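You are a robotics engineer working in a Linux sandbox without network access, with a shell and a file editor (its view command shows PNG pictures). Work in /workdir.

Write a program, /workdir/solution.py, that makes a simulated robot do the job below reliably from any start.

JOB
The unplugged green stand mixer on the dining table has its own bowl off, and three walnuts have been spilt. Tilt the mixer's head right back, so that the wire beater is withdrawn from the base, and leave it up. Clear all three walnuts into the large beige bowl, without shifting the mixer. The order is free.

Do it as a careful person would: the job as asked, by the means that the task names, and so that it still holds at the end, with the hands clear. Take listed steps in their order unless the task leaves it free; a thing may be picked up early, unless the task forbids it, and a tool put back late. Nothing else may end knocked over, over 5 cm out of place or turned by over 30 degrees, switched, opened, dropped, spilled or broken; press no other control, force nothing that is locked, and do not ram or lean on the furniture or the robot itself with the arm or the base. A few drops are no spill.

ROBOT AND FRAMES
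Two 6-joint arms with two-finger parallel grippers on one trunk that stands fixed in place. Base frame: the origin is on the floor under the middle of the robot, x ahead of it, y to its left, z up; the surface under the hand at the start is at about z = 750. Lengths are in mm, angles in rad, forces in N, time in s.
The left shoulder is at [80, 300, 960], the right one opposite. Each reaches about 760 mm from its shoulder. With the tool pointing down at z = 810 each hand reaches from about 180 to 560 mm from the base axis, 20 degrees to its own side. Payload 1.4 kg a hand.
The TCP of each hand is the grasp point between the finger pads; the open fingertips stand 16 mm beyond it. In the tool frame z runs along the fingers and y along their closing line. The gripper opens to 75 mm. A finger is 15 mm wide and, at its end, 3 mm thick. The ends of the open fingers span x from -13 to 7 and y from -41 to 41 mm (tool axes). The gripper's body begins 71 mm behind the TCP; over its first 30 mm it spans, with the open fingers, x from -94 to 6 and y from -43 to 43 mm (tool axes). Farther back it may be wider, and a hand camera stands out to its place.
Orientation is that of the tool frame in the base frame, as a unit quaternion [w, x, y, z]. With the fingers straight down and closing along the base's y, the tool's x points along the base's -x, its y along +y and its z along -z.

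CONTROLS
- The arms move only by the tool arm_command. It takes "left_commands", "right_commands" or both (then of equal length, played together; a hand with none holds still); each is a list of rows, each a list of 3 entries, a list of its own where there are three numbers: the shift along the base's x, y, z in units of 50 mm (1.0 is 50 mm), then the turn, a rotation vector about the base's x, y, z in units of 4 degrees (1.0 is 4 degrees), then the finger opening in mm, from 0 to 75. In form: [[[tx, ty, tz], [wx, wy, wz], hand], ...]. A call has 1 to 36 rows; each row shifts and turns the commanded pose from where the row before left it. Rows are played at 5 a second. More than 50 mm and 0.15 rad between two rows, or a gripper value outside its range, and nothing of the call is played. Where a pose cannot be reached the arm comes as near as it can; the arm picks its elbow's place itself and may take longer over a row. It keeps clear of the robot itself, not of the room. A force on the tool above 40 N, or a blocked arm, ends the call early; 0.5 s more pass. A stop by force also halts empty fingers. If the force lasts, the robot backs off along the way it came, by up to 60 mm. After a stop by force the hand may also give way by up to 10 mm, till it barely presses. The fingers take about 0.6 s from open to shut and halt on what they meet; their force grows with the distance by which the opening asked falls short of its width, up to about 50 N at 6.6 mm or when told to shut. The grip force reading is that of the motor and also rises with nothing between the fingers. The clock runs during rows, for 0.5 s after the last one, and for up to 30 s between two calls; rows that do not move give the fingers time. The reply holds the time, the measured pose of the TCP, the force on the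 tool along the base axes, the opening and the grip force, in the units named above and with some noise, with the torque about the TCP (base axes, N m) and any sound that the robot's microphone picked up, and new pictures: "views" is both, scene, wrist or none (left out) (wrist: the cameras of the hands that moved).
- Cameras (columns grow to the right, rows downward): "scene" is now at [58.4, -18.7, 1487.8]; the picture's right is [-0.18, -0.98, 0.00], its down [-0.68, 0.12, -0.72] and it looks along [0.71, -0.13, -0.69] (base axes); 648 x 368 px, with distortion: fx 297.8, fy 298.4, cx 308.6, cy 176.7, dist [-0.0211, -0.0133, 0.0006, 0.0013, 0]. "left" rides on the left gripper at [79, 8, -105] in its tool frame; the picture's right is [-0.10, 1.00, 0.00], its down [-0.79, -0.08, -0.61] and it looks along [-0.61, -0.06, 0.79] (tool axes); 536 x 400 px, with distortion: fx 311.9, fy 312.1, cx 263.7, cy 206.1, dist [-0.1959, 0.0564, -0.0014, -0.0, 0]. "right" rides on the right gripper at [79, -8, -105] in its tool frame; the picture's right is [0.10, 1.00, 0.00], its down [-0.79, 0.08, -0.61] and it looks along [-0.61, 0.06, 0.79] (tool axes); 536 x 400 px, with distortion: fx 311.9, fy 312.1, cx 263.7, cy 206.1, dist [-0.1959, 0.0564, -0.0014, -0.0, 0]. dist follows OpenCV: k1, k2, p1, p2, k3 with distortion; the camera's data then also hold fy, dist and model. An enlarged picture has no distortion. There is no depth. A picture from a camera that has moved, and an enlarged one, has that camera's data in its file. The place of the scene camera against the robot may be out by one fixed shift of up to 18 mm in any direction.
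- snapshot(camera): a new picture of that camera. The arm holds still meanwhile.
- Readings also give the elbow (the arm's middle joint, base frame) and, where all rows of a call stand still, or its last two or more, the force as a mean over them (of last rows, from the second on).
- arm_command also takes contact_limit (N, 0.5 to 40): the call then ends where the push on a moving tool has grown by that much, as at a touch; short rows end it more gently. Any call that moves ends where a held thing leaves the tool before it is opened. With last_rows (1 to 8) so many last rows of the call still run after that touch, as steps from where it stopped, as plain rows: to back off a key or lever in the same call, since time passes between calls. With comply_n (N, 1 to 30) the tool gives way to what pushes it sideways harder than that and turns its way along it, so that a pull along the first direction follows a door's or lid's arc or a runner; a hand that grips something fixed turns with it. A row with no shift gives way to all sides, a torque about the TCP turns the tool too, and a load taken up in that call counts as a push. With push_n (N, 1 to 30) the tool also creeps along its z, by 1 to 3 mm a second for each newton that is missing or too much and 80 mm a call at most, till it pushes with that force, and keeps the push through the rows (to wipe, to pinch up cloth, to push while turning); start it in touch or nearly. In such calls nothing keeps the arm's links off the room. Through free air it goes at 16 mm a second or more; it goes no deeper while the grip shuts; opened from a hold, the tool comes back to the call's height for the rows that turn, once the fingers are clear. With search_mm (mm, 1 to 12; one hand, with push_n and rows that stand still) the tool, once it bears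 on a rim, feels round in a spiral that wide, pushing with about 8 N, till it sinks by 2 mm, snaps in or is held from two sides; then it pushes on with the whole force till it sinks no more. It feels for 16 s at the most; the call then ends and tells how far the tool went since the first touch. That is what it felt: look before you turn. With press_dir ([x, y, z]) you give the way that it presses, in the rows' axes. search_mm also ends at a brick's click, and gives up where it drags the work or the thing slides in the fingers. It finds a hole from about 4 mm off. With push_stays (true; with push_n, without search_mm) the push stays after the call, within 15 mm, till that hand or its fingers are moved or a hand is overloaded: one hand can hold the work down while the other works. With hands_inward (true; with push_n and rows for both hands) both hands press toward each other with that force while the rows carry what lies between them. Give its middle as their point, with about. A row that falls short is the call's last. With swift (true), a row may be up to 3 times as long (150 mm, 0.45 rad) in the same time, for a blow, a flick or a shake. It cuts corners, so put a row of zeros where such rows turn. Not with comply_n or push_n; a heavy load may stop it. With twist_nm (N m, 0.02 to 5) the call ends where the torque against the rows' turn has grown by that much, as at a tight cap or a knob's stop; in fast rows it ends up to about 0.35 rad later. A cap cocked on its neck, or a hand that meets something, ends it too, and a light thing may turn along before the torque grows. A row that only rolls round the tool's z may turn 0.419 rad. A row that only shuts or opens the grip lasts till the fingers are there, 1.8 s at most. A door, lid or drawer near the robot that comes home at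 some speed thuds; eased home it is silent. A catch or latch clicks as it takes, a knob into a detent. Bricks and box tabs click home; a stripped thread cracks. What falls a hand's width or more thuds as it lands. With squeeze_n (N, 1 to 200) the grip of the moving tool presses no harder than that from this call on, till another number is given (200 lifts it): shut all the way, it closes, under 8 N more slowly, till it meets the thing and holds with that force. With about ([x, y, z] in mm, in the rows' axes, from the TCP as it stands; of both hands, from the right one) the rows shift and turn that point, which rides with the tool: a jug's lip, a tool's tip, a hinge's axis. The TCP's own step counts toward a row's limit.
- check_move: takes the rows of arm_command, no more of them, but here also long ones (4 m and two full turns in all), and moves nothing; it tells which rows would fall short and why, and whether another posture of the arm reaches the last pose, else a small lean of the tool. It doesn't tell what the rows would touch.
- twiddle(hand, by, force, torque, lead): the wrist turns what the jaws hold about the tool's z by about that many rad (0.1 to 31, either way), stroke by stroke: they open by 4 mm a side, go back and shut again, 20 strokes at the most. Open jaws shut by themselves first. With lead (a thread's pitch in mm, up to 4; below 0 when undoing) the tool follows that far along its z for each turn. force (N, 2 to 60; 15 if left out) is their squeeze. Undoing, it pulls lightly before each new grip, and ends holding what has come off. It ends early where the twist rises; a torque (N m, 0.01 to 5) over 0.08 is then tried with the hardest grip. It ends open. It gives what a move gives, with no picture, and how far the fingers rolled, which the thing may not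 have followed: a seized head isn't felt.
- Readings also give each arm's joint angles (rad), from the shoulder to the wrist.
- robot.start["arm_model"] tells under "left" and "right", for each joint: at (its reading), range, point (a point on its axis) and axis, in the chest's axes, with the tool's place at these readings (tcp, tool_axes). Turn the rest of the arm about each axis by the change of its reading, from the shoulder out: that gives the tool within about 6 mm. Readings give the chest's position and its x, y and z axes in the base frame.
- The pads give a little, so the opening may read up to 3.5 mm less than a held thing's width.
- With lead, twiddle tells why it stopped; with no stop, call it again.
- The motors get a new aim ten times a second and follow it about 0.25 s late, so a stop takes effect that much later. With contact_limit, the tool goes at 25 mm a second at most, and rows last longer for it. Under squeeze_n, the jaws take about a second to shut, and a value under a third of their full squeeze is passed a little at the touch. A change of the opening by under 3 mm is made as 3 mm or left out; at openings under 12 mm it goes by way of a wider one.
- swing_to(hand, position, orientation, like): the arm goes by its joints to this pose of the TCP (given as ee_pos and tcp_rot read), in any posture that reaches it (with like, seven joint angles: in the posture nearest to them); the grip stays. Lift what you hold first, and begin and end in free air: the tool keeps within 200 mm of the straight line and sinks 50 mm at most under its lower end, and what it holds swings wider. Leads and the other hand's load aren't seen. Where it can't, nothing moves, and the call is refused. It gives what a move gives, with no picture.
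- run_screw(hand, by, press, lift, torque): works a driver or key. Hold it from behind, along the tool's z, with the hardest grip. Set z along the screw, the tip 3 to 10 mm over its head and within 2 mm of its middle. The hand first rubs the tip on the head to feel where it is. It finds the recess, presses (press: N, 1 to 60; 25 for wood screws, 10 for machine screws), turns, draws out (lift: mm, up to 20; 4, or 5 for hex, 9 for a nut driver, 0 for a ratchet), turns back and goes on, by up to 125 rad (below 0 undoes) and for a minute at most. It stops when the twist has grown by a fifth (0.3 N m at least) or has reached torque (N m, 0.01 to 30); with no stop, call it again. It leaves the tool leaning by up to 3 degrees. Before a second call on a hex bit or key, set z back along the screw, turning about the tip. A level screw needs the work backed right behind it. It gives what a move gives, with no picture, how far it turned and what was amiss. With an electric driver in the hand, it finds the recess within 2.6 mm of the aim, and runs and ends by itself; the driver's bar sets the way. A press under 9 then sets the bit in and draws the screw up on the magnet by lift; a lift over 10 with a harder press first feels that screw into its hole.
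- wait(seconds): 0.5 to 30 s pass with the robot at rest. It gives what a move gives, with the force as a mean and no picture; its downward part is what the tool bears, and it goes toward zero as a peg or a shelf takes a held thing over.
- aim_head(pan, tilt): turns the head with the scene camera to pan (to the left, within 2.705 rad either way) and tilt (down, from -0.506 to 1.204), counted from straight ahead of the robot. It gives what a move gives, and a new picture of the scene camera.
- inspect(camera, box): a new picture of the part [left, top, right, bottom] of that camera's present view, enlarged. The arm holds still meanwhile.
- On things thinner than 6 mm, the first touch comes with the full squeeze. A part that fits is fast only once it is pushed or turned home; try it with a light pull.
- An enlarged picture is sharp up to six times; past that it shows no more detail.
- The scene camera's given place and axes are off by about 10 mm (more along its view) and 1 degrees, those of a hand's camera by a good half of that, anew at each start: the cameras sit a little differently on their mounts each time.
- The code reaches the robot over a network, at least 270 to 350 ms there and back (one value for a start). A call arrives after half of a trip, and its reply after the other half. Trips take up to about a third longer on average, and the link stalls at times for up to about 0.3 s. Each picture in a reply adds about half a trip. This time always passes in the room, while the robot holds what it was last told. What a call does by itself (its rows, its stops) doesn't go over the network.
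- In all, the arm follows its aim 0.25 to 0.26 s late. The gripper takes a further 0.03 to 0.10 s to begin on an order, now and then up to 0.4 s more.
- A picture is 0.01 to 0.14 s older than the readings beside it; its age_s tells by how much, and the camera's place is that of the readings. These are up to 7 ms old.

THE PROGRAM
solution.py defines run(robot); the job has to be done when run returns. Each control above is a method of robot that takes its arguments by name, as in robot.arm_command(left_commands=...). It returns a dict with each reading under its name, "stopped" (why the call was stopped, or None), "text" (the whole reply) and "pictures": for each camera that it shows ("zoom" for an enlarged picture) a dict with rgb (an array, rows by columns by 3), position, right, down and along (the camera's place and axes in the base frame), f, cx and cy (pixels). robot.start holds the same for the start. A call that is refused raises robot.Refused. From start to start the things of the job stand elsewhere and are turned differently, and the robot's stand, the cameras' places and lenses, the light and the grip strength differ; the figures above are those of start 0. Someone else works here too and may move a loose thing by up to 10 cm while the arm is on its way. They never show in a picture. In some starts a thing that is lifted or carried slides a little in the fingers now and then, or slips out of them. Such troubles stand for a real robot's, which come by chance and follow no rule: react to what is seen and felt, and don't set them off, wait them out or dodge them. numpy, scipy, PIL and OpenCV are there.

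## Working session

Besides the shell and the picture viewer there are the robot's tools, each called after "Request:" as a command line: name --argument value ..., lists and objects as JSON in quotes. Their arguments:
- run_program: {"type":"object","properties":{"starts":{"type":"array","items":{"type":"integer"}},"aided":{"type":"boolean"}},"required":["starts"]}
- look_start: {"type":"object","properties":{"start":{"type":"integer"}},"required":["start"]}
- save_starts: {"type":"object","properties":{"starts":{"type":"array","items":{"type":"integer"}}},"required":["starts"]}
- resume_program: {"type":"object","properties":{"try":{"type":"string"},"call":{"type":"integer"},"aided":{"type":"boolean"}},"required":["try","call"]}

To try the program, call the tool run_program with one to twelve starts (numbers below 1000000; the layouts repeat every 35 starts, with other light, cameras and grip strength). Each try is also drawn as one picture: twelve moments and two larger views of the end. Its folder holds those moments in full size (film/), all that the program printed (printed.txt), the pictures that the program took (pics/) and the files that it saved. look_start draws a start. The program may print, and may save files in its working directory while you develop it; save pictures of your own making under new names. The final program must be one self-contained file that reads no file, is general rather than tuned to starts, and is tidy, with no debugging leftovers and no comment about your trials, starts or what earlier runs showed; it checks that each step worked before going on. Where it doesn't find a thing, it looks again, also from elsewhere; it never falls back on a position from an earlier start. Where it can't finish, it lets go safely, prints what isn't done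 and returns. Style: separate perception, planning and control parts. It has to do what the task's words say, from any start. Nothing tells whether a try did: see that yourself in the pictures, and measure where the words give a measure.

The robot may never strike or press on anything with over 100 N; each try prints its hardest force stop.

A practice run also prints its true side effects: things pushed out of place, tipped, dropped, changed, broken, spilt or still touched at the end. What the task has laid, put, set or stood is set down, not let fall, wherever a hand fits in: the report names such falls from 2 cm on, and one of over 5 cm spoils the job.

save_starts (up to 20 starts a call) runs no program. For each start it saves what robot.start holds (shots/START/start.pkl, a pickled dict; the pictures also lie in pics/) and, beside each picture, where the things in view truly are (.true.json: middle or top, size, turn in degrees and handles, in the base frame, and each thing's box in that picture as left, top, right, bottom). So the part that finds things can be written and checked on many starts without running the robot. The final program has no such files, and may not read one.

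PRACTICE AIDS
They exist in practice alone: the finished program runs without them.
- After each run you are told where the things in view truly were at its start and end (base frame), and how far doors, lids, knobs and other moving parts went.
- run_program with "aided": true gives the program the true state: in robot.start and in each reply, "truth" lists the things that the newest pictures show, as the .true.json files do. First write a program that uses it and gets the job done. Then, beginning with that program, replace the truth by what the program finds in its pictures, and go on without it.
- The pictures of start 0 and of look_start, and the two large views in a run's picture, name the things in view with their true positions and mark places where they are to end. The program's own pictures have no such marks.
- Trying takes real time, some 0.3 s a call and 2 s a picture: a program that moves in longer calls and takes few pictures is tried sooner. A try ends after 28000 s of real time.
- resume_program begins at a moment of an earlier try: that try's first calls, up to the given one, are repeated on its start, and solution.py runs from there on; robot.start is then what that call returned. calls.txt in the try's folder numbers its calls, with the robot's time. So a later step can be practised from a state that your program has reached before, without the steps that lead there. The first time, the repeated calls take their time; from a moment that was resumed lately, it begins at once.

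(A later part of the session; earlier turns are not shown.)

```bash
cd /workdir && ls && wc -l src/* && cat dev/build.sh && cat src/p0_geometry.py src/p1_things.py
```

```text
dev
pics
runs
shots
solution.py
src
start0
  232 src/p0_geometry.py
  224 src/p1_things.py
  190 src/p2_vision.py
  174 src/p3_find.py
  323 src/p4_planning.py
  472 src/p5_control.py
 1615 total
#!/bin/sh
# usage: dev/build.sh [dev]
cd /workdir; cat src/p[0-9]*.py > solution.py; [ "$1" = dev ] && cat dev/tail.py >> solution.py; python3 -c "import solution" && wc -l solution.py
"""Tilt back the head of a stand mixer and clear three walnuts into a bowl.

The file has four parts: geometry and the shapes of things, perception, planning, and control.
Lengths are in mm, forces in N and angles in rad, unless a name says degrees.
A pose is a 4 x 4 matrix in the robot's base frame.
"""
from contextlib import contextmanager
from copy import copy
from dataclasses import dataclass, field, replace
from functools import partial
from itertools import product

import cv2
import numpy as np
from scipy.spatial import ConvexHull
from scipy.spatial.transform import Rotation

# ======================================================================================
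# Geometry and the shapes of things
# ======================================================================================

X, Y, Z = np.eye(3)
DEG = np.pi / 180


def vec(*values):
    return np.array(values, float)


def norm(v):
    return np.linalg.norm(v, axis=-1)


def unit(v):
    return v / np.maximum(norm(v), 1e-9)[..., None]


def turn(rotation_vector):
    return Rotation.from_rotvec(rotation_vector).as_matrix()


def turn_between(start, end):
    """The rotation vector, in base axes, that takes one pose's axes to another's."""
    return Rotation.from_matrix(end[:3, :3] @ start[:3, :3].T).as_rotvec()


def pose_of(position, axes=np.eye(3)):
    """One pose, or a stack of them."""
    position, axes = np.asarray(position, float), np.asarray(axes, float)
    pose = np.zeros(np.broadcast_shapes(position.shape[:-1], axes.shape[:-2]) + (4, 4))
    pose[..., :3, :3], pose[..., :3, 3], pose[..., 3, 3] = axes, position, 1
    return pose


def apply(pose, points):
    return np.asarray(points) @ pose[:3, :3].T + pose[:3, 3]


def inverse(pose):
    return pose_of(-pose[:3, :3].T @ pose[:3, 3], pose[:3, :3].T)


def shifted(pose, shift):
    return pose_of(pose[..., :3, 3] + shift, pose[..., :3, :3])


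def nudge(step, centre):
    """The motion that turns by step[3:6] about a centre and then shifts by step[:3]."""
    axes = turn(step[3:6])
    return pose_of(centre - axes @ centre + step[:3], axes)


def twisted(rotation_vector, centre):
    """The motion that turns about a centre."""
    return nudge(np.r_[0, 0, 0, rotation_vector], centre)


def along(starts, ends, spacing):
    """Evenly spaced points on line segments, and the segment that each lies on."""
    counts = np.maximum(1, np.round(norm(ends - starts) / spacing).astype(int))
    index = np.repeat(np.arange(len(starts)), counts)
    share = (np.arange(len(index)) - (np.cumsum(counts) - counts)[index] + 0.5) / counts[index]
    return starts[index] + share[:, None] * (ends - starts)[index], index


def circle(centre, radius, count=48):
    angle = np.linspace(0, 2 * np.pi, count, endpoint=False)
    return np.asarray(centre) + radius * np.stack([np.cos(angle), np.sin(angle), 0 * angle], 1)


def patch(centre, radius, spacing):
    """Evenly spaced points on a level disc."""
    steps = spacing * np.arange(-(radius // spacing), radius // spacing + 1)
    offsets = np.array(list(product(steps, steps, [0.0])))
    return centre + offsets[norm(offsets) <= radius]


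class Shape:
    """A part of a thing, within `margin` of the box round some points.

    `contrast` tells how its outline stands out in pictures, if it is looked for.
    """

    def __init__(self, points, margin=0.0, contrast=None, spacing=8.0):
        self.low, self.high = np.min(points, 0) - margin, np.max(points, 0) + margin
        self.contrast, self.spacing = contrast, spacing

    def hides(self, eye, points):
        return np.zeros(len(points), bool)

    def as_cover(self):
        """The same shape as one that only hides others."""
        cover = copy(self)
        cover.contrast = None
        return cover


class Block(Shape):
    """A convex solid, given by its corners."""

    def __init__(self, corners, **look):
        super().__init__(corners, **look)
        hull = ConvexHull(corners)
        self.corners, self.faces = np.asarray(corners, float), hull.equations
        self.planes = np.unique(hull.equations.round(4), axis=0)
        self.edges = np.array([(face, other, *np.delete(hull.simplices[face], k))
                               for face, others in enumerate(hull.neighbors)
                               for k, other in enumerate(others) if face < other])

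    def distance(self, points):
        return (points @ self.planes[:, :3].T + self.planes[:, 3]).max(-1)

    def outline(self, eye):
        """Points on the outline as seen from the eye, and the outward direction at each."""
        facing = self.faces[:, :3] @ eye + self.faces[:, 3] > 0
        edges = self.edges[facing[self.edges[:, 0]] != facing[self.edges[:, 1]]]
        starts, ends = self.corners[edges[:, 2]], self.corners[edges[:, 3]]
        outward = unit(np.cross(ends - starts, starts - eye))
        outward *= np.sign(((starts - self.corners.mean(0)) * outward).sum(1))[:, None]
        points, index = along(starts, ends, self.spacing)
        return points, outward[index]

    def hides(self, eye, points):
        height = self.planes[:, :3] @ eye + self.planes[:, 3] - 1.0
        rate = (points - eye) @ self.planes[:, :3].T
        crossing = -height / np.where(rate == 0, 1e-9, rate)
        enters = np.where(rate < 0, crossing, 0).max(1)
        leaves = np.where(rate >= 0, crossing, 1).min(1)
        return enters < np.minimum(leaves, 1)


class Wire(Shape):
    """A round rod bent along a chain of points."""

    def __init__(self, chain, radius, **look):
        super().__init__(chain, radius, **look)
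        chain = np.asarray(chain, float)
        self.starts, self.ends, self.radius = chain[:-1], chain[1:], radius

    def distance(self, points):
        run = self.ends - self.starts
        offset = points[..., None, :] - self.starts
        share = np.clip((offset * run).sum(-1) / (run * run).sum(-1), 0, 1)
        return norm(offset - share[..., None] * run).min(-1) - self.radius

    def outline(self, eye):
        middle, index = along(self.starts, self.ends, self.spacing)
        side = unit(np.cross((self.ends - self.starts)[index], middle - eye))
        outward = np.vstack([side, -side])
        return np.vstack([middle, middle]) + self.radius * outward, outward


class Edge(Wire):
    """A chain of sharp edges that is seen to run anticlockwise round a thing."""

    def __init__(self, chain, **look):
        super().__init__(chain, 0.0, **look)

    def outline(self, eye):
        points, index = along(self.starts, self.ends, self.spacing)
        return points, unit(np.cross(points - eye, (self.ends - self.starts)[index]))


class Ball(Shape):
    """A sphere about the origin."""

    def __init__(self, radius, **look):
        super().__init__([0 * Z], radius, **look)
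        self.radius = radius

    def distance(self, points):
        return norm(points) - self.radius

    def outline(self, eye):
        sight = unit(eye)
        across = unit(np.cross(sight, np.eye(3)[np.argmin(abs(sight))]))
        ring = circle(0, 1, 36) @ np.stack([across, np.cross(sight, across), sight])
        sine = min(self.radius / norm(eye), 0.9)
        outward = ring * np.sqrt(1 - sine ** 2) + sight * sine
        return self.radius * outward, outward

    def hides(self, eye, points):
        sight = points - eye
        share = np.clip(-(sight @ eye) / (sight * sight).sum(1), 0, 1)
        return norm(eye + share[:, None] * sight) < self.radius + 1


class Screen(Shape):
    """Balls that hide what lies behind them."""

    def __init__(self, centres, radii):
        super().__init__(centres, radii.max())
        self.centres, self.radii = centres, radii

    def hides(self, eye, points):
        offset = self.centres - eye
        reach = unit(points - eye) @ offset.T
        crossed = ((offset * offset).sum(1) - reach ** 2 < self.radii ** 2) & (norm(offset) > self.radii + 15)
        return (crossed & (reach > 0) & (reach < norm(points - eye)[:, None])).any(1)


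def slab(*layers, **look):
    """A block from level outlines: (height, front, back, half width, corner cut)."""
    return Block([(u, side * v, z) for z, front, back, half, cut in layers for side in (1, -1)
                  for u, v in ((front, half - cut), (front + cut, half),
                               (back - cut, half), (back, half - cut))], **look)


def mirrored(half):
    """A chain of points followed by its mirror image across y = 0."""
    return [*half, *[(u, -v, z) for u, v, z in reversed(half) if v]]



class Cup(Shape):
    """A thin wall turned about the z axis, given by a chain of (radius, height)."""

    def __init__(self, profile, thickness, **look):
        self.section = Wire(profile, thickness / 2)
        self.rim_radius, self.rim_height = self.section.ends[-1] + thickness / 2
        rim = circle(self.rim_height * Z, self.rim_radius)
        self.rim = Edge([*rim, rim[0]])
        super().__init__([*rim, self.section.low[1] * Z], **look)

    def distance(self, points):
        return self.section.distance(np.stack([norm(points[..., :2]), points[..., 2]], -1))

    def outline(self, eye):
        return self.rim.outline(eye)

    def hides(self, eye, points):
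        """Which points inside the cup lie behind its wall."""
        share = (self.rim_height - eye[2]) / np.minimum(points[:, 2] - eye[2], -1e-6)
        at_rim = eye + share[:, None] * (points - eye)
        return norm(at_rim[:, :2]) > self.rim_radius - 4


TABLE_TOP, BASE_TOP, PLATE_TOP = 750.0, 785.0, 790.5
TABLE = slab(*[(z, -3000, 3000, 3000, 1) for z in (0, TABLE_TOP)])

# The mixer's frame lies on the floor under its middle, and x runs from its front to its back.
HINGE, BAR_MIDDLE, FULL_TILT = vec(135, 0, 982), vec(-166, 0, 1038), 50 * DEG
BASE = slab((759, -171, 171, 124.5, 22.5), (775.5, -168.5, 168.5, 124, 22.5),
            (BASE_TOP, -164.5, 164.5, 110, 22.5), contrast="dark")
PLATE = Block(np.vstack([circle((-70, 0, z), 54, 24) for z in (BASE_TOP, PLATE_TOP)]), contrast="light")
COLUMN = slab(*[(z, 52, 153, 53, 8.5) for z in (BASE_TOP, 974)], contrast="dark")
HEAD = Block([(u, side * half, z) for side in (1, -1) for half, profile in (
    (46, ((-134, 979.5), (-134, 1060), (-89, 1098), (163, 1098), (158, 1025), (127, 979.5))),
    (61, ((-130, 983.5), (-130, 1058), (-87.5, 1094), (158, 1094), (154, 1026), (125, 983.5))))
    for u, z in profile], contrast="any")
BAR = Wire(mirrored([(-159, 34, 1038), (-166, 27, 1038)]), 5.7, contrast="on green", spacing=4)
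LEGS = [Wire([(-137, v, 1038), (-159, v, 1038)], 5.7, contrast="on green", spacing=4) for v in (34, -34)]
BEATER = Wire(mirrored([(-70, 3, 917), (-70, 35, 917), (-70, 54, 904), (-70, 50, 848), (-70, 0, 809.5)]),
              4.8, contrast="light")
SHAFT = Wire([(-70, 0, 820), (-70, 0, 940)], 5)
HUB = Block(np.vstack([circle((-70, 0, z), radius, 8) for z, radius in ((938, 15), (983, 45))]))
DIAL = Wire([(85, -60, 1038), (85, -62, 1038)], 32)

BOWL = Cup([(0, 754.5), (42, 754.5), (56, 761), (68, 770), (77, 780), (88, 800), (96, 820), (101, 838.5)],
           5, contrast="rim")
BOWL_BODY = Block(np.vstack([circle(z * Z, radius + 2, 24) for radius, z in BOWL.section.ends]))  # as if full
WALNUT_COUNT = 3
WALNUT = Ball(16.8, contrast="walnut")
WALNUT_CORE = Ball(WALNUT.radius - 3)  # a walnut that may be brushed
BOWL_COVER, WALNUT_COVER = BOWL.as_cover(), WALNUT.as_cover()
WALNUT_SEAT = 14.5  # from its flat underside to its centre


@dataclass(frozen=True)
class Scene:
    """Where the things stand. `tilt` is the angle of the mixer's head.

    `loose` holds the centres of the walnuts outside the bowl, and `cleared` those of the walnuts in it.
    """
    mixer: np.ndarray
    tilt: float = 0.0
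    bowl: np.ndarray = None
    loose: tuple = ()
    cleared: tuple = ()

    def head_pose(self):
        return self.mixer @ twisted(self.tilt * Y, HINGE)

    def mixer_parts(self):
        head = self.head_pose()
        return ([(shape, self.mixer) for shape in (BASE, PLATE, COLUMN)]
                + [(shape, head) for shape in (HEAD, BAR, *LEGS, BEATER, SHAFT, HUB, DIAL)])

    def parts(self):
        return [(TABLE, np.eye(4)), *self.mixer_parts(), (BOWL, pose_of(self.bowl)),
                *[(WALNUT, pose_of(centre)) for centre in self.loose + self.cleared]]

    def solids(self):
        """The parts that a loose walnut can neither lie in nor be seen through."""
        return [(BASE.as_cover(), self.mixer), (COLUMN.as_cover(), self.mixer), (BOWL_BODY, pose_of(self.bowl))]

    def middle(self):
        """The point on the floor half way between the bowl and the front of the mixer."""
        return (self.bowl + apply(self.mixer, -120 * X)) * (0.5, 0.5, 0)

    def moved(self, shift):
        return replace(self.with_bowl_at(self.bowl + shift), mixer=shifted(self.mixer, shift),
                       loose=tuple(centre + shift for centre in self.loose))

    def with_bowl_at(self, place):
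        """The scene with the bowl, and what is in it, at another place."""
        return replace(self, bowl=place, cleared=tuple(centre + place - self.bowl for centre in self.cleared))

    def without(self, walnut):
        return replace(self, loose=tuple(centre for centre in self.loose if norm(centre - walnut) > WALNUT.radius))

    def has_room(self, centres):
        """Whether a loose walnut could lie at each centre without cutting into the mixer or the bowl."""
        return np.min([shape.distance(apply(inverse(pose), centres)) for shape, pose in self.solids()], 0) > 7

    def resting(self, points):
        """Where the centre of a walnut would be if it lay on the mixer or the table at each point's x and y."""
        points = np.array(points, float)
        on_mixer = apply(inverse(self.mixer), points) * (1, 1, 0)
        height = np.full(points.shape[:-1], TABLE_TOP)
        for shape, top in ((BASE, BASE_TOP), (PLATE, PLATE_TOP)):
            height = np.where(shape.distance(on_mixer + (top - 0.5) * Z) < 0, top, height)
        points[..., 2] = height + WALNUT_SEAT
        return points

    def resting_in_bowl(self, points):
        """Where the centre of a walnut would be if it lay in the bowl at each point's x and y."""
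        points = np.array(points, float)
        radius = norm((points - self.bowl)[..., :2])
        points[..., 2] = self.bowl[2] + np.interp(radius, (36, 46, 56, 64, 74), (772, 777, 785, 794, 812))
        return points


# The hand, in the tool's frame. A finger's sections are (z, least x, thickness).
FULL_OPENING, FINGER_BACK = 75.0, 7.5
FINGER_SECTIONS = [(15.5, -5, 2.5), (6, -13, 3.5), (-3, -20, 4.5), (-14, -27, 7), (-24, -34, 11),
                   (-36, -46, 16), (-50, -66, 22), (-64, -88, 33)]
FINGER_OUTLINE = np.array([(-39, 0, -33), (-30.7, 0, -20), (-20, 0, -3), (-6.2, 0, 14), (-2.3, 0, 16), (7, 0, 15),
                           (7, 2.2, 15), (8, 4, 0), (8, 6.6, -14), (8, 14.3, -32), (8, 21.7, -50)])
HAND_CAMERA = vec(79, 0, -105)
PALM = Block(list(product((-94, 8), (-75, 75), (-66, -100))))
HAND_BALLS = np.array([*product((-80, -44, -8), (-34, -11, 11, 34), [-85], [17]),
                       (-44, 0, -115, 32), (-44, 0, -140, 32), (-44, 0, -175, 42),
                       *product((0, 20, 40, 60), [0], [-116], [11]), (83, 0, -114, 21)], float)


def finger_points(opening):
    one = np.array([(x, opening / 2 + y, z) for z, least, thickness in FINGER_SECTIONS for y in (0, thickness)
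                    for x in np.linspace(least, FINGER_BACK, 2 + int((FINGER_BACK - least) / 18))])
    return one, one * (1, -1, 1)


def tool_axes(heading, lean, roll=0.0):
    """Fingers down, rolled about themselves, leaned so that they point ahead, then turned to a heading."""
    angles = np.stack(np.broadcast_arrays(heading, np.pi - np.asarray(lean), roll), -1)
    return Rotation.from_euler("ZYZ", angles).as_matrix()


class Arm:
    """The kinematics of one arm. Its methods take stacks of poses or of joint angles."""
    UPPER, FORE, WRIST, ELBOW_OFFSET, SHOULDER_OUT = 264.0, 252.2, 73.9, 0.2402, 20.0
    WRIST_TO_TCP = vec(44, 0, 166.5)
    LOWEST = vec(-2.58, -1.535, 0.2, -1.535, 0.035, -2.059)
    HIGHEST = vec(3.02, 2.059, 3.054, 1.535, 3.106, 2.059)
    STIFFNESS = 1000 * vec(80, 80, 80, 10, 10, 10)  # N mm per rad

    def __init__(self, name):
        self.name, self.side = name, 1 if name == "left" else -1
        self.root = vec(60, 300 * self.side, 960)
        self.mishaps = []  # the poses from which a step has failed

    def joints(self, poses):
        """The joint angles for tool poses, and the reach to spare there; below zero it is out of reach."""
        x, z = poses[..., :3, 0], poses[..., :3, 2]
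        wrist = poses[..., :3, 3] - poses[..., :3, :3] @ self.WRIST_TO_TCP - self.root
        ahead = unit(wrist * (1, 1, 0))
        across = np.cross(Z, ahead)
        pitch = (np.arctan2((z * ahead).sum(-1), z[..., 2]) + 1) % (2 * np.pi) - 1
        link = np.sin(pitch)[..., None] * ahead + np.cos(pitch)[..., None] * Z
        unrolled = np.cross(across, link)
        roll = np.arctan2((x * np.cross(z, unrolled)).sum(-1), (x * unrolled).sum(-1))
        yaw = np.arcsin(np.clip((z * across).sum(-1), -1, 1))
        end = wrist - self.WRIST * link
        out, up = (end * ahead).sum(-1) - self.SHOULDER_OUT, end[..., 2]
        span = np.hypot(out, up)
        bend = np.arccos(np.clip((span ** 2 - self.UPPER ** 2 - self.FORE ** 2) / (2 * self.UPPER * self.FORE), -1, 1))
        shoulder = np.arctan2(out, up) - np.arctan2(self.FORE * np.sin(bend), self.UPPER + self.FORE * np.cos(bend))
        elbow = bend + self.ELBOW_OFFSET
        angles = np.stack([-self.side * np.arctan2(ahead[..., 1], ahead[..., 0]), shoulder, elbow,
                           pitch - shoulder - elbow, np.pi / 2 + self.side * yaw, -self.side * roll], -1)
        return angles, np.minimum(self.UPPER + self.FORE - span, self.travel_left(angles))

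    def heading_to(self, point):
        return np.arctan2(*(point - self.root)[1::-1])

    def travel_left(self, angles):
        """How far the joints are from their ends, as a length at the hand."""
        return 200 * np.minimum(angles - self.LOWEST, self.HIGHEST - angles).min(-1)

    def chain(self, angles):
        """The tool's pose, and a point and the axis of each joint."""
        swing, shoulder, elbow, pitch, yaw, roll = np.moveaxis(angles, -1, 0)[..., None]
        ahead = np.cos(swing) * X - self.side * np.sin(swing) * Y
        across = np.cross(Z, ahead)
        upper, fore, link = (np.sin(angle) * ahead + np.cos(angle) * Z for angle in
                             (shoulder, shoulder + elbow - self.ELBOW_OFFSET, shoulder + elbow + pitch))
        points = np.cumsum([self.root + 0 * ahead, self.SHOULDER_OUT * ahead, self.UPPER * upper,
                            self.FORE * fore, self.WRIST * link, 0 * ahead], 0)
        z = np.sin(yaw) * link - self.side * np.cos(yaw) * across
        unrolled = np.cross(across, link)
        x = np.cos(roll) * unrolled - self.side * np.sin(roll) * np.cross(z, unrolled)
        tool = np.stack([x, np.cross(z, x), z], -1)
        axes = np.array([-self.side * Z + 0 * ahead, across, across, across, -self.side * unrolled, -self.side * z])
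        return pose_of(points[-1] + tool @ self.WRIST_TO_TCP, tool), points, axes

    def pressing(self, poses, force):
        """The joint angles to aim for, so that the soft arm bears a force at these poses."""
        angles, _ = self.joints(poses)
        tool, points, axes = self.chain(angles)
        torque = (np.cross(axes, tool[..., :3, 3] - points) * force).sum(-1)
        return angles + np.moveaxis(torque, 0, -1) / self.STIFFNESS

    def balls(self, angles, opening, held=None):
        """Balls that cover the arm: their centres, their radii and how far each is from the TCP."""
        tool, points, axes = self.chain(angles)
        fingers = np.vstack(finger_points(opening))
        hand = np.vstack([np.c_[fingers, np.zeros(len(fingers))], HAND_BALLS]
                         + ([] if held is None else [[*held, WALNUT.radius]]))
        links = [((1 - share) * points[k] + share * points[k + 1], 45) for k in (1, 2, 3)
                 for share in ((0.5,) if k == 3 else (0.2, 0.4, 0.6, 0.8, 1.0))]
        motor = [((1 - share) * points[4] + share * points[3] + self.side * height * axes[4], 35)
                 for share, height in ((0, 30), (0, 62), (0.3, 50))]
        middles, radii = zip(*links, *motor)
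        centres = np.concatenate([hand[:, :3] @ np.swapaxes(tool[..., :3, :3], -1, -2) + tool[..., None, :3, 3],
                                  np.stack(middles, -2)], -2)
        return centres, np.r_[hand[:, 3], radii], np.r_[norm(hand[:, :3]), np.full(len(radii), 250)]
```

```bash
cd /workdir && cat src/p2_vision.py src/p3_find.py
```

```text
# ======================================================================================
# Perception
# ======================================================================================


class View:
    """A picture with the model and the pose of the camera that took it, and the robot's parts that cover some of it.

    Things may show HEIGHT_DOUBT off their known height, and turned by TWIST_DOUBT about the pivot.
    """
    HEIGHT_DOUBT, TWIST_DOUBT = 1.5, 1e-4

    def __init__(self, picture, correction=np.eye(4), covers=(), pivot=0 * Z):
        self.rgb, self.covers, self.pivot = np.asarray(picture["rgb"]), covers, pivot
        axes = np.stack([picture[name] for name in ("right", "down", "along")], 1)
        self.read_pose = pose_of(picture["position"], Rotation.from_matrix(axes).as_matrix())
        self.pose = correction @ self.read_pose
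        self.focal = vec(picture["f"], picture.get("fy", picture["f"]))
        self.centre = vec(picture["cx"], picture["cy"])
        self.distortion = np.asarray(picture.get("dist", np.zeros(5)), float)
        self.size = vec(self.rgb.shape[1], self.rgb.shape[0])
        self.tones = np.log(cv2.GaussianBlur(self.rgb.astype(np.float32), (0, 0), 0.8) + 20)

    @property
    def eye(self):
        return self.pose[:3, 3]

    def move(self, motion):
        self.pose, self.covers = motion @ self.pose, moved_parts(self.covers, motion)

    def project(self, points):
        """The pixels of points; those behind or far beside the camera land far outside."""
        local = (np.asarray(points) - self.eye) @ self.pose[:3, :3]
        depth = np.maximum(local[..., 2], 1e-3)
        x, y = local[..., 0] / depth, local[..., 1] / depth
        k1, k2, p1, p2, k3 = self.distortion
        r2 = np.minimum(x * x + y * y, 2.5)
        gain = 1 + r2 * (k1 + r2 * (k2 + r2 * k3))
        bent = np.stack([x * gain + 2 * p1 * x * y + p2 * (r2 + 2 * x * x),
                         y * gain + p1 * (r2 + 2 * y * y) + 2 * p2 * x * y], -1)
        return self.centre + self.focal * np.clip(bent, -30, 30)

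    def rays(self, pixels):
        flat = (np.asarray(pixels, float) - self.centre) / self.focal
        straight = cv2.undistortPoints(flat.reshape(-1, 1, 2), np.eye(3), self.distortion)
        local = np.c_[straight.reshape(-1, 2), np.ones(len(straight))]
        return unit(local @ self.pose[:3, :3].T).reshape(flat.shape[:-1] + (3,))

    def at_height(self, pixels, height):
        rays = self.rays(pixels)
        return self.eye + rays * ((height - self.eye[2]) / np.minimum(rays[..., 2:], -1e-3))

    def shows(self, pixels, border=3):
        return ((pixels >= border) & (pixels <= self.size - 1 - border)).all(-1)

    def sees(self, points, parts=()):
        """Which points are in the picture, and hidden neither by the robot nor by these parts."""
        seen = self.shows(self.project(points))
        for shape, pose in [*self.covers, *parts]:
            seen[seen] = ~shape.hides(apply(inverse(pose), self.eye), apply(inverse(pose), points[seen]))
        return seen

    def sample(self, pixels):
        """The log tones at pixels."""
        flat = np.asarray(pixels, np.float32).reshape(-1, 2)
        rows = np.resize(flat, (len(flat) // 500 + 1, 500, 2))
        found = cv2.remap(self.tones, rows, None, cv2.INTER_LINEAR, borderMode=cv2.BORDER_REPLICATE)
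        return found.reshape(-1, 3)[:len(flat)].reshape(np.shape(pixels)[:-1] + (3,))

    def box_round(self, points, margin):
        """The part of the picture that holds the points, as left, top, right, bottom."""
        pixels = self.project(points)
        low = np.clip(pixels.min(0) - margin, 0, self.size - 60)
        high = np.clip(pixels.max(0) + margin, low + 50, self.size - 1)
        return [int(v) for v in (*low, *high)]


class HandView(View):
    """A view from a hand, whose true pose is less sure."""
    HEIGHT_DOUBT, TWIST_DOUBT = 12.0, 0.06


def moved_parts(parts, motion):
    return [(shape, motion @ pose) for shape, pose in parts]


def greenness(tones):
    return tones[..., 1] - (tones[..., 0] + tones[..., 2]) / 2


def edge_strength(contrast, step):
    """How well steps of tone from the inside to the outside of a thing suit its kind of contrast."""
    brighter = step.mean(-1)
    colder = step[..., 2] - step[..., 0]
    coloured = norm(step - brighter[..., None])
    if contrast == "dark":
        strength = brighter + coloured
    elif contrast == "light":
        strength = -brighter
    elif contrast == "on green":
        strength = 3 * greenness(step) + 0.2 * brighter
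    elif contrast == "walnut":
        strength = 2 * colder + np.where(brighter > 0, brighter, -0.3 * brighter * (colder > 0))
    elif contrast == "rim":
        strength = 0.7 * abs(brighter) + 2 * coloured + 1.5 * colder
    else:
        strength = abs(brighter) + 2 * coloured
    return np.maximum(strength, 0)


class Outline:
    """The visible outline of posed shapes in a view, as points with outward normals."""

    def __init__(self, view, parts):
        self.view, pieces = view, []
        for index, (shape, pose) in enumerate(parts):
            if shape.contrast is None:
                continue
            local, outward = shape.outline(apply(inverse(pose), view.eye))
            points = apply(pose, local)
            pixels, seen = view.project(points), view.sees(points, parts[:index] + parts[index + 1:])
            runs = view.project(points + np.cross(outward @ pose[:3, :3].T, unit(points - view.eye)))
            normals = unit((pixels - runs)[:, ::-1] * (1, -1))
            pieces.append((np.full(seen.sum(), index), local[seen], pixels[seen], normals[seen]))
        self.part, self.local, self.pixels, self.normals = map(np.concatenate, zip(*pieces))
        self.contrast = np.array([parts[index][0].contrast for index in self.part])

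    def outward(self, parts):
        """By how many pixels each point moves outward when the parts have other poses."""
        poses = np.array([pose for _, pose in parts])[self.part]
        pixels = self.view.project(np.einsum("nij,nj->ni", poses[:, :3, :3], self.local) + poses[:, :3, 3])
        return ((pixels - self.pixels) * self.normals).sum(1)

    def strength(self, step):
        strength = np.zeros(step.shape[:-1])
        for kind in set(self.contrast):
            strength[self.contrast == kind] = edge_strength(kind, step[self.contrast == kind])
        return strength

    def best_shift(self, reach, stride):
        """The shift in the picture under which most of the outline lies on edges, and that share."""
        steps = np.arange(-reach, reach + 1, stride)
        shifts = np.array(list(product(steps, steps)))
        spots = self.pixels[:, None] + shifts
        gap = (0.75 * stride + 1) * self.normals[:, None]
        strength = self.strength(self.view.sample(spots + gap) - self.view.sample(spots - gap))
        score = (np.minimum(strength / 0.4, 1) * self.view.shows(spots, 0)).mean(0)
        return shifts[score.argmax()], score.max()

    def edges(self, reach):
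        """For each point: how far out the nearest sharp edge lies, in pixels, and how strong it is."""
        steps = np.arange(-reach - 4, reach + 5)
        line = self.pixels[:, None] + steps[:, None] * self.normals[:, None]
        side = (self.normals[:, ::-1] * (-1.5, 1.5))[:, None]
        tones = sum(self.view.sample(line + k * side) for k in (-1, 0, 1)) / 3
        strength = self.strength(1.5 * (tones[:, 4:-2] - tones[:, 2:-4]) - 0.45 * (tones[:, 6:] - tones[:, :-6]))
        before, here, after = strength[:, :-2], strength[:, 1:-1], strength[:, 2:]
        merit = np.sqrt(here) * (here >= before) * (here >= after) * np.exp(-0.7 * (steps[4:-4] / reach) ** 2)
        best = (np.arange(len(merit)), merit.argmax(1))
        bend = np.minimum(before[best] - 2 * here[best] + after[best], -1e-6)
        offset = steps[4:-4][best[1]] + np.clip(0.5 * (before[best] - after[best]) / bend, -0.5, 0.5)
        return offset, here[best] * (merit[best] > 0)


def fit_outline(view, build, start, spread, reaches, prior=None, slack=1.0):
    """Adjust parameters until the outline of the parts build(parameters) lies on the view's edges.

    `spread` tells how far each parameter may be from `prior`, `reaches` how many pixels each round
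    searches, and `slack` by how many pixels the shapes may differ from the things. Returns the
    parameters and the share of the outline that found an edge.
    """
    values, spread = np.array(start, float), np.asarray(spread, float)
    prior = values.copy() if prior is None else prior
    support = 0.0
    for reach in reaches:
        outline = Outline(view, build(values))
        if len(outline.part) < 12:
            return values, 0.0
        offset, strength = outline.edges(reach)
        trust = 0.4 * strength / (strength + 0.2)
        slope = 1e3 * np.stack([outline.outward(build(values + 1e-3 * step)) for step in np.diag(spread)], 1)
        change = np.zeros(len(values))
        for tolerance in np.geomspace(reach, max(0.8 * slack, reach / 5), 6):
            weight = trust / (1 + ((offset - slope @ change) / tolerance) ** 2) ** 2 / tolerance ** 2
            change = np.linalg.solve(slope.T @ (weight[:, None] * slope) + np.eye(len(values)),
                                     slope.T @ (weight * offset) + (prior - values) / spread)
        values += change * spread
        support = float(np.mean((strength > 0.04) & (abs(offset - slope @ change) < 1.8 * slack)))
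    return values, support


def align(view, parts, spread, reach, depths=(0,)):
    """The rigid motion that puts parts where a view shows them, and the support for it.

    It searches `reach` pixels across the view, at each of some `depths` along it.
    """
    outline = Outline(view, parts)
    if len(outline.part) < 12:
        return np.eye(4), 0.0
    centre = np.mean([apply(parts[i][1], point) for i, point in zip(outline.part, outline.local)], 0)
    stride, fits = max(3, reach // 14), []

    def build(step):
        return moved_parts(parts, nudge(step, centre))

    for depth in depths:
        step = np.r_[depth * unit(centre - view.eye), 0, 0, 0]
        shift, _ = Outline(view, build(step)).best_shift(reach, stride)
        step[:3] += view.pose[:3, :2] @ (shift / view.focal) * ((centre - view.eye) @ view.pose[:3, 2] + depth)
        fits.append(fit_outline(view, build, step, spread, [2 * stride + 6, 10, 6, 4, 3], np.zeros(6)))
    step, support = max(fits, key=lambda fit: fit[1])
    return nudge(step, centre), support


def find_camera_mount(view, opening):
    """The motion that corrects a hand camera's pose in the tool's frame, found from the fingers' outline."""
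    outline = FINGER_OUTLINE + opening / 2 * Y
    fingers = [(Edge(chain, contrast="dark", spacing=3), np.eye(4)) for chain in (outline[::-1], outline * (1, -1, 1))]
    motion, support = align(view, fingers, vec(9, 6, 9, 0.008, 0.008, 0.008), 42, depths=range(-24, 25, 8))
    return inverse(motion), support


def strongest(scores, places, apart, count):
    """The indices of the best scores whose places lie apart from each other."""
    scores, chosen = np.array(scores, float), []
    while len(chosen) < count and len(scores) and np.isfinite(scores.max()):
        chosen.append(scores.argmax())
        scores[norm(places - places[chosen[-1]]) < apart] = -np.inf
    return chosen


def guess_mixers(view, tilt, count):
    """Rough places for the mixer in a wide view: green at the head, dark at the base and light around it."""
    head = apply(Scene(np.eye(4), tilt).head_pose(), list(product((-115, -60, 0, 80), (-35, 35), (1005, 1045))))
    base = [(u, v, BASE_TOP) for u, v in product((-150, -95, -20), (-95, 95))] + [(-152, 0, BASE_TOP)]
    beside = [(-215, v, TABLE_TOP) for v in (-90, 0, 90)] + [(-110, v, TABLE_TOP) for v in (-175, 175)]
    places = patch(vec(650, 0, 0), 560, 16)
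    yaws, scores, cast = np.arange(-180, 180, 10) * DEG, [], np.median(greenness(view.tones))
    for yaw in yaws:
        on_head, on_base, on_table = (view.sample(view.project(places[:, None] + np.array(points) @ turn(yaw * Z).T))
                                      for points in (head, base, beside))
        darker = np.median(on_table.mean(-1), 1)[:, None] - on_base.mean(-1)
        greener = greenness(on_head) - cast
        scores.append(np.clip(greener / 0.09, 0, 1).mean(1) + np.clip(darker / 0.35, -0.5, 1).mean(1))
    states = np.array([(*place[:2], 100 * yaw) for yaw in yaws for place in places])
    return [Scene(pose_of((*states[i, :2], 0), turn(states[i, 2] / 100 * Z)), tilt)
            for i in strongest(np.ravel(scores), states, 45, count)]


def fit_mixer(view, scene, camera_doubt):
    """Fit the mixer's place, turn and tilt, and a correction of the camera, to a view. Also gives the support."""
    def state(values):
        return replace(scene, tilt=scene.tilt + values[3],
                       mixer=nudge(vec(*values[:2], 0, 0, 0, values[2]), scene.mixer[:3, 3]) @ scene.mixer)

    def build(values):
        covers = [] if scene.bowl is None else [(BOWL_BODY, pose_of(scene.bowl))]
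        return moved_parts(state(values).mixer_parts() + covers, inverse(nudge(values[4:], view.eye)))

    values, middle = np.zeros(10), apply(scene.mixer, 900 * Z)
    shift, _ = Outline(view, build(values)).best_shift(8, 2)
    values[:2] = (view.at_height(view.project(middle) + shift, middle[2]) - middle)[:2]
    spread = np.r_[60, 60, 0.2, 0.1, camera_doubt * vec(10, 10, 12, DEG, DEG, DEG)]
    values, support = fit_outline(view, build, values, spread, [8, 8, 8, 6, 4, 3])
    return state(values), nudge(values[4:], view.eye), support


def ring_strength(view, centres, radii, contrast, widths):
    """How strong an edge lies along a ring round each centre. `radii` lead from centre to ring."""
    total = 0
    for width in widths:
        inner, outer = (view.project(centres[:, None] + radii * (1 + side * width)) for side in (-1, 1))
        strength = edge_strength(contrast, view.sample(outer) - view.sample(inner))
        shown = view.shows(outer)
        total = total + (shown * strength / (strength + 0.25)).mean(1) / np.maximum(shown.mean(1), 0.6)
    return total / len(widths)


def find_bowl(view, scene, near, radius):
    """The bowl's place within a radius of a point, found from its rim, with the view's twist and the support."""
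    places = patch(near, radius, 5)
    places = places[BASE.distance(apply(inverse(scene.mixer), places + BASE_TOP * Z)) > 40]
    scores = ring_strength(view, places + BOWL.rim_height * Z, circle(0, BOWL.rim_radius, 40), "rim", (0.03, 0.07))
    spread = (30, 30, view.HEIGHT_DOUBT, view.TWIST_DOUBT, view.TWIST_DOUBT)
    head, fits = (HEAD.as_cover(), scene.head_pose()), []

    def build(values):
        return [(BOWL, twisted(vec(*values[3:], 0), view.pivot) @ pose_of(values[:3])), head]

    for start in (near, *places[strongest(scores, places, 15, 10)]):
        size = view.focal[0] * BOWL.rim_radius / norm(start + BOWL.rim_height * Z - view.eye)
        reaches = [max(least, int(size / part)) for least, part in ((8, 7), (7, 10), (5, 16), (4, 30), (3, 50))]
        values, support = fit_outline(view, build, np.r_[start, 0, 0], spread, reaches, slack=max(1.0, size / 130))
        seen = len(Outline(view, build(values)).part) / len(BOWL.outline(view.eye)[0])
        fits.append((values[:3], vec(*values[3:], 0), support * min(1.0, seen / 0.5)))
    return max(fits, key=lambda fit: fit[2])


def walnut_rings(view, centres):
    """Vectors from each centre to the outline that a walnut has there."""
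    sight = unit(centres - view.eye)
    across = unit(np.cross(sight, view.pose[:3, 1]))
    return circle(0, WALNUT.radius, 20)[:, :2] @ np.stack([across, np.cross(sight, across)], 1)


def brownness(view, centres):
    """How much more red than green a walnut's face at each centre is, for the most part."""
    face = view.sample(view.project(centres[:, None] + 0.6 * walnut_rings(view, centres)[:, ::2]))
    return np.median(face[..., 0] - face[..., 1], axis=1)


def fit_walnut(view, place, covers):
    """The centre of the walnut whose outline lies nearest to a place, and how much it looks like a walnut."""
    def build(centre):
        return [(WALNUT, pose_of(centre)), *covers]

    size = view.focal[0] * WALNUT.radius / norm(place - view.eye)
    reaches = [max(least, int(size / part)) for least, part in ((4, 3), (4, 3), (4, 4), (3, 6))]
    slack = max(1.0, size / 18)
    centre, support = fit_outline(view, build, place, (15, 15, view.HEIGHT_DOUBT), reaches, slack=slack)
    outline = Outline(view, build(centre))
    if support < 0.7 or len(outline.part) < 15:
        return centre, 0.0
    offset, strength = outline.edges(reaches[-1])
    clarity = np.mean((abs(offset) < 1.8 * slack) * strength / (strength + 0.2))
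    return centre, clarity + 0.6 * min(brownness(view, centre[None])[0], 0.2)


def find_walnuts(view, places, covers=()):
    """The walnuts that lie about some places, the clearest first."""
    places = places[view.sees(places)]
    places = places[brownness(view, places) > -0.04] if len(places) else places
    if not len(places):
        return []
    scores = ring_strength(view, places, walnut_rings(view, places), "walnut", (0.08, 0.2))
    directions = unit(places - view.eye) * norm(places - view.eye).mean()
    starts = places[strongest(np.where(scores > 0.15, scores, -np.inf), directions, 11, 14)]
    fits, found = sorted((fit_walnut(view, start, covers) for start in starts), key=lambda fit: -fit[1]), []
    for start, _ in fits:
        nearer = [(WALNUT_COVER, pose_of(other)) for other in found]
        centre, likeness = fit_walnut(view, start, [*covers, *nearer])
        if likeness > 0.45 and view.sees(centre[None], nearer)[0] and all(norm(centre - c) > 26 for c in found):
            found.append(centre)
    return found


def with_loose_walnuts(scene, view, spots):
    """The scene with the further walnuts that a view shows lying at some spots outside the bowl."""
    def possible(centres):
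        return centres[scene.has_room(centres) & view.sees(centres, scene.solids())]

    found = possible(np.reshape(find_walnuts(view, possible(scene.resting(spots)), scene.solids()), (-1, 3)))
    new = [centre for centre in found if all(norm(centre - known) > 26 for known in scene.loose)]
    return replace(scene, loose=(*scene.loose, *new))


def with_cleared_walnuts(scene, view):
    """The scene with the walnuts that a view shows in the bowl, unless more are known there.

    The finds of different views are not added up, so that no walnut is counted twice.
    """
    found = find_walnuts(view, scene.resting_in_bowl(patch(scene.bowl, 60, 3)), [(BOWL_COVER, pose_of(scene.bowl))])
    return replace(scene, cleared=max(tuple(found), scene.cleared, key=len))
```

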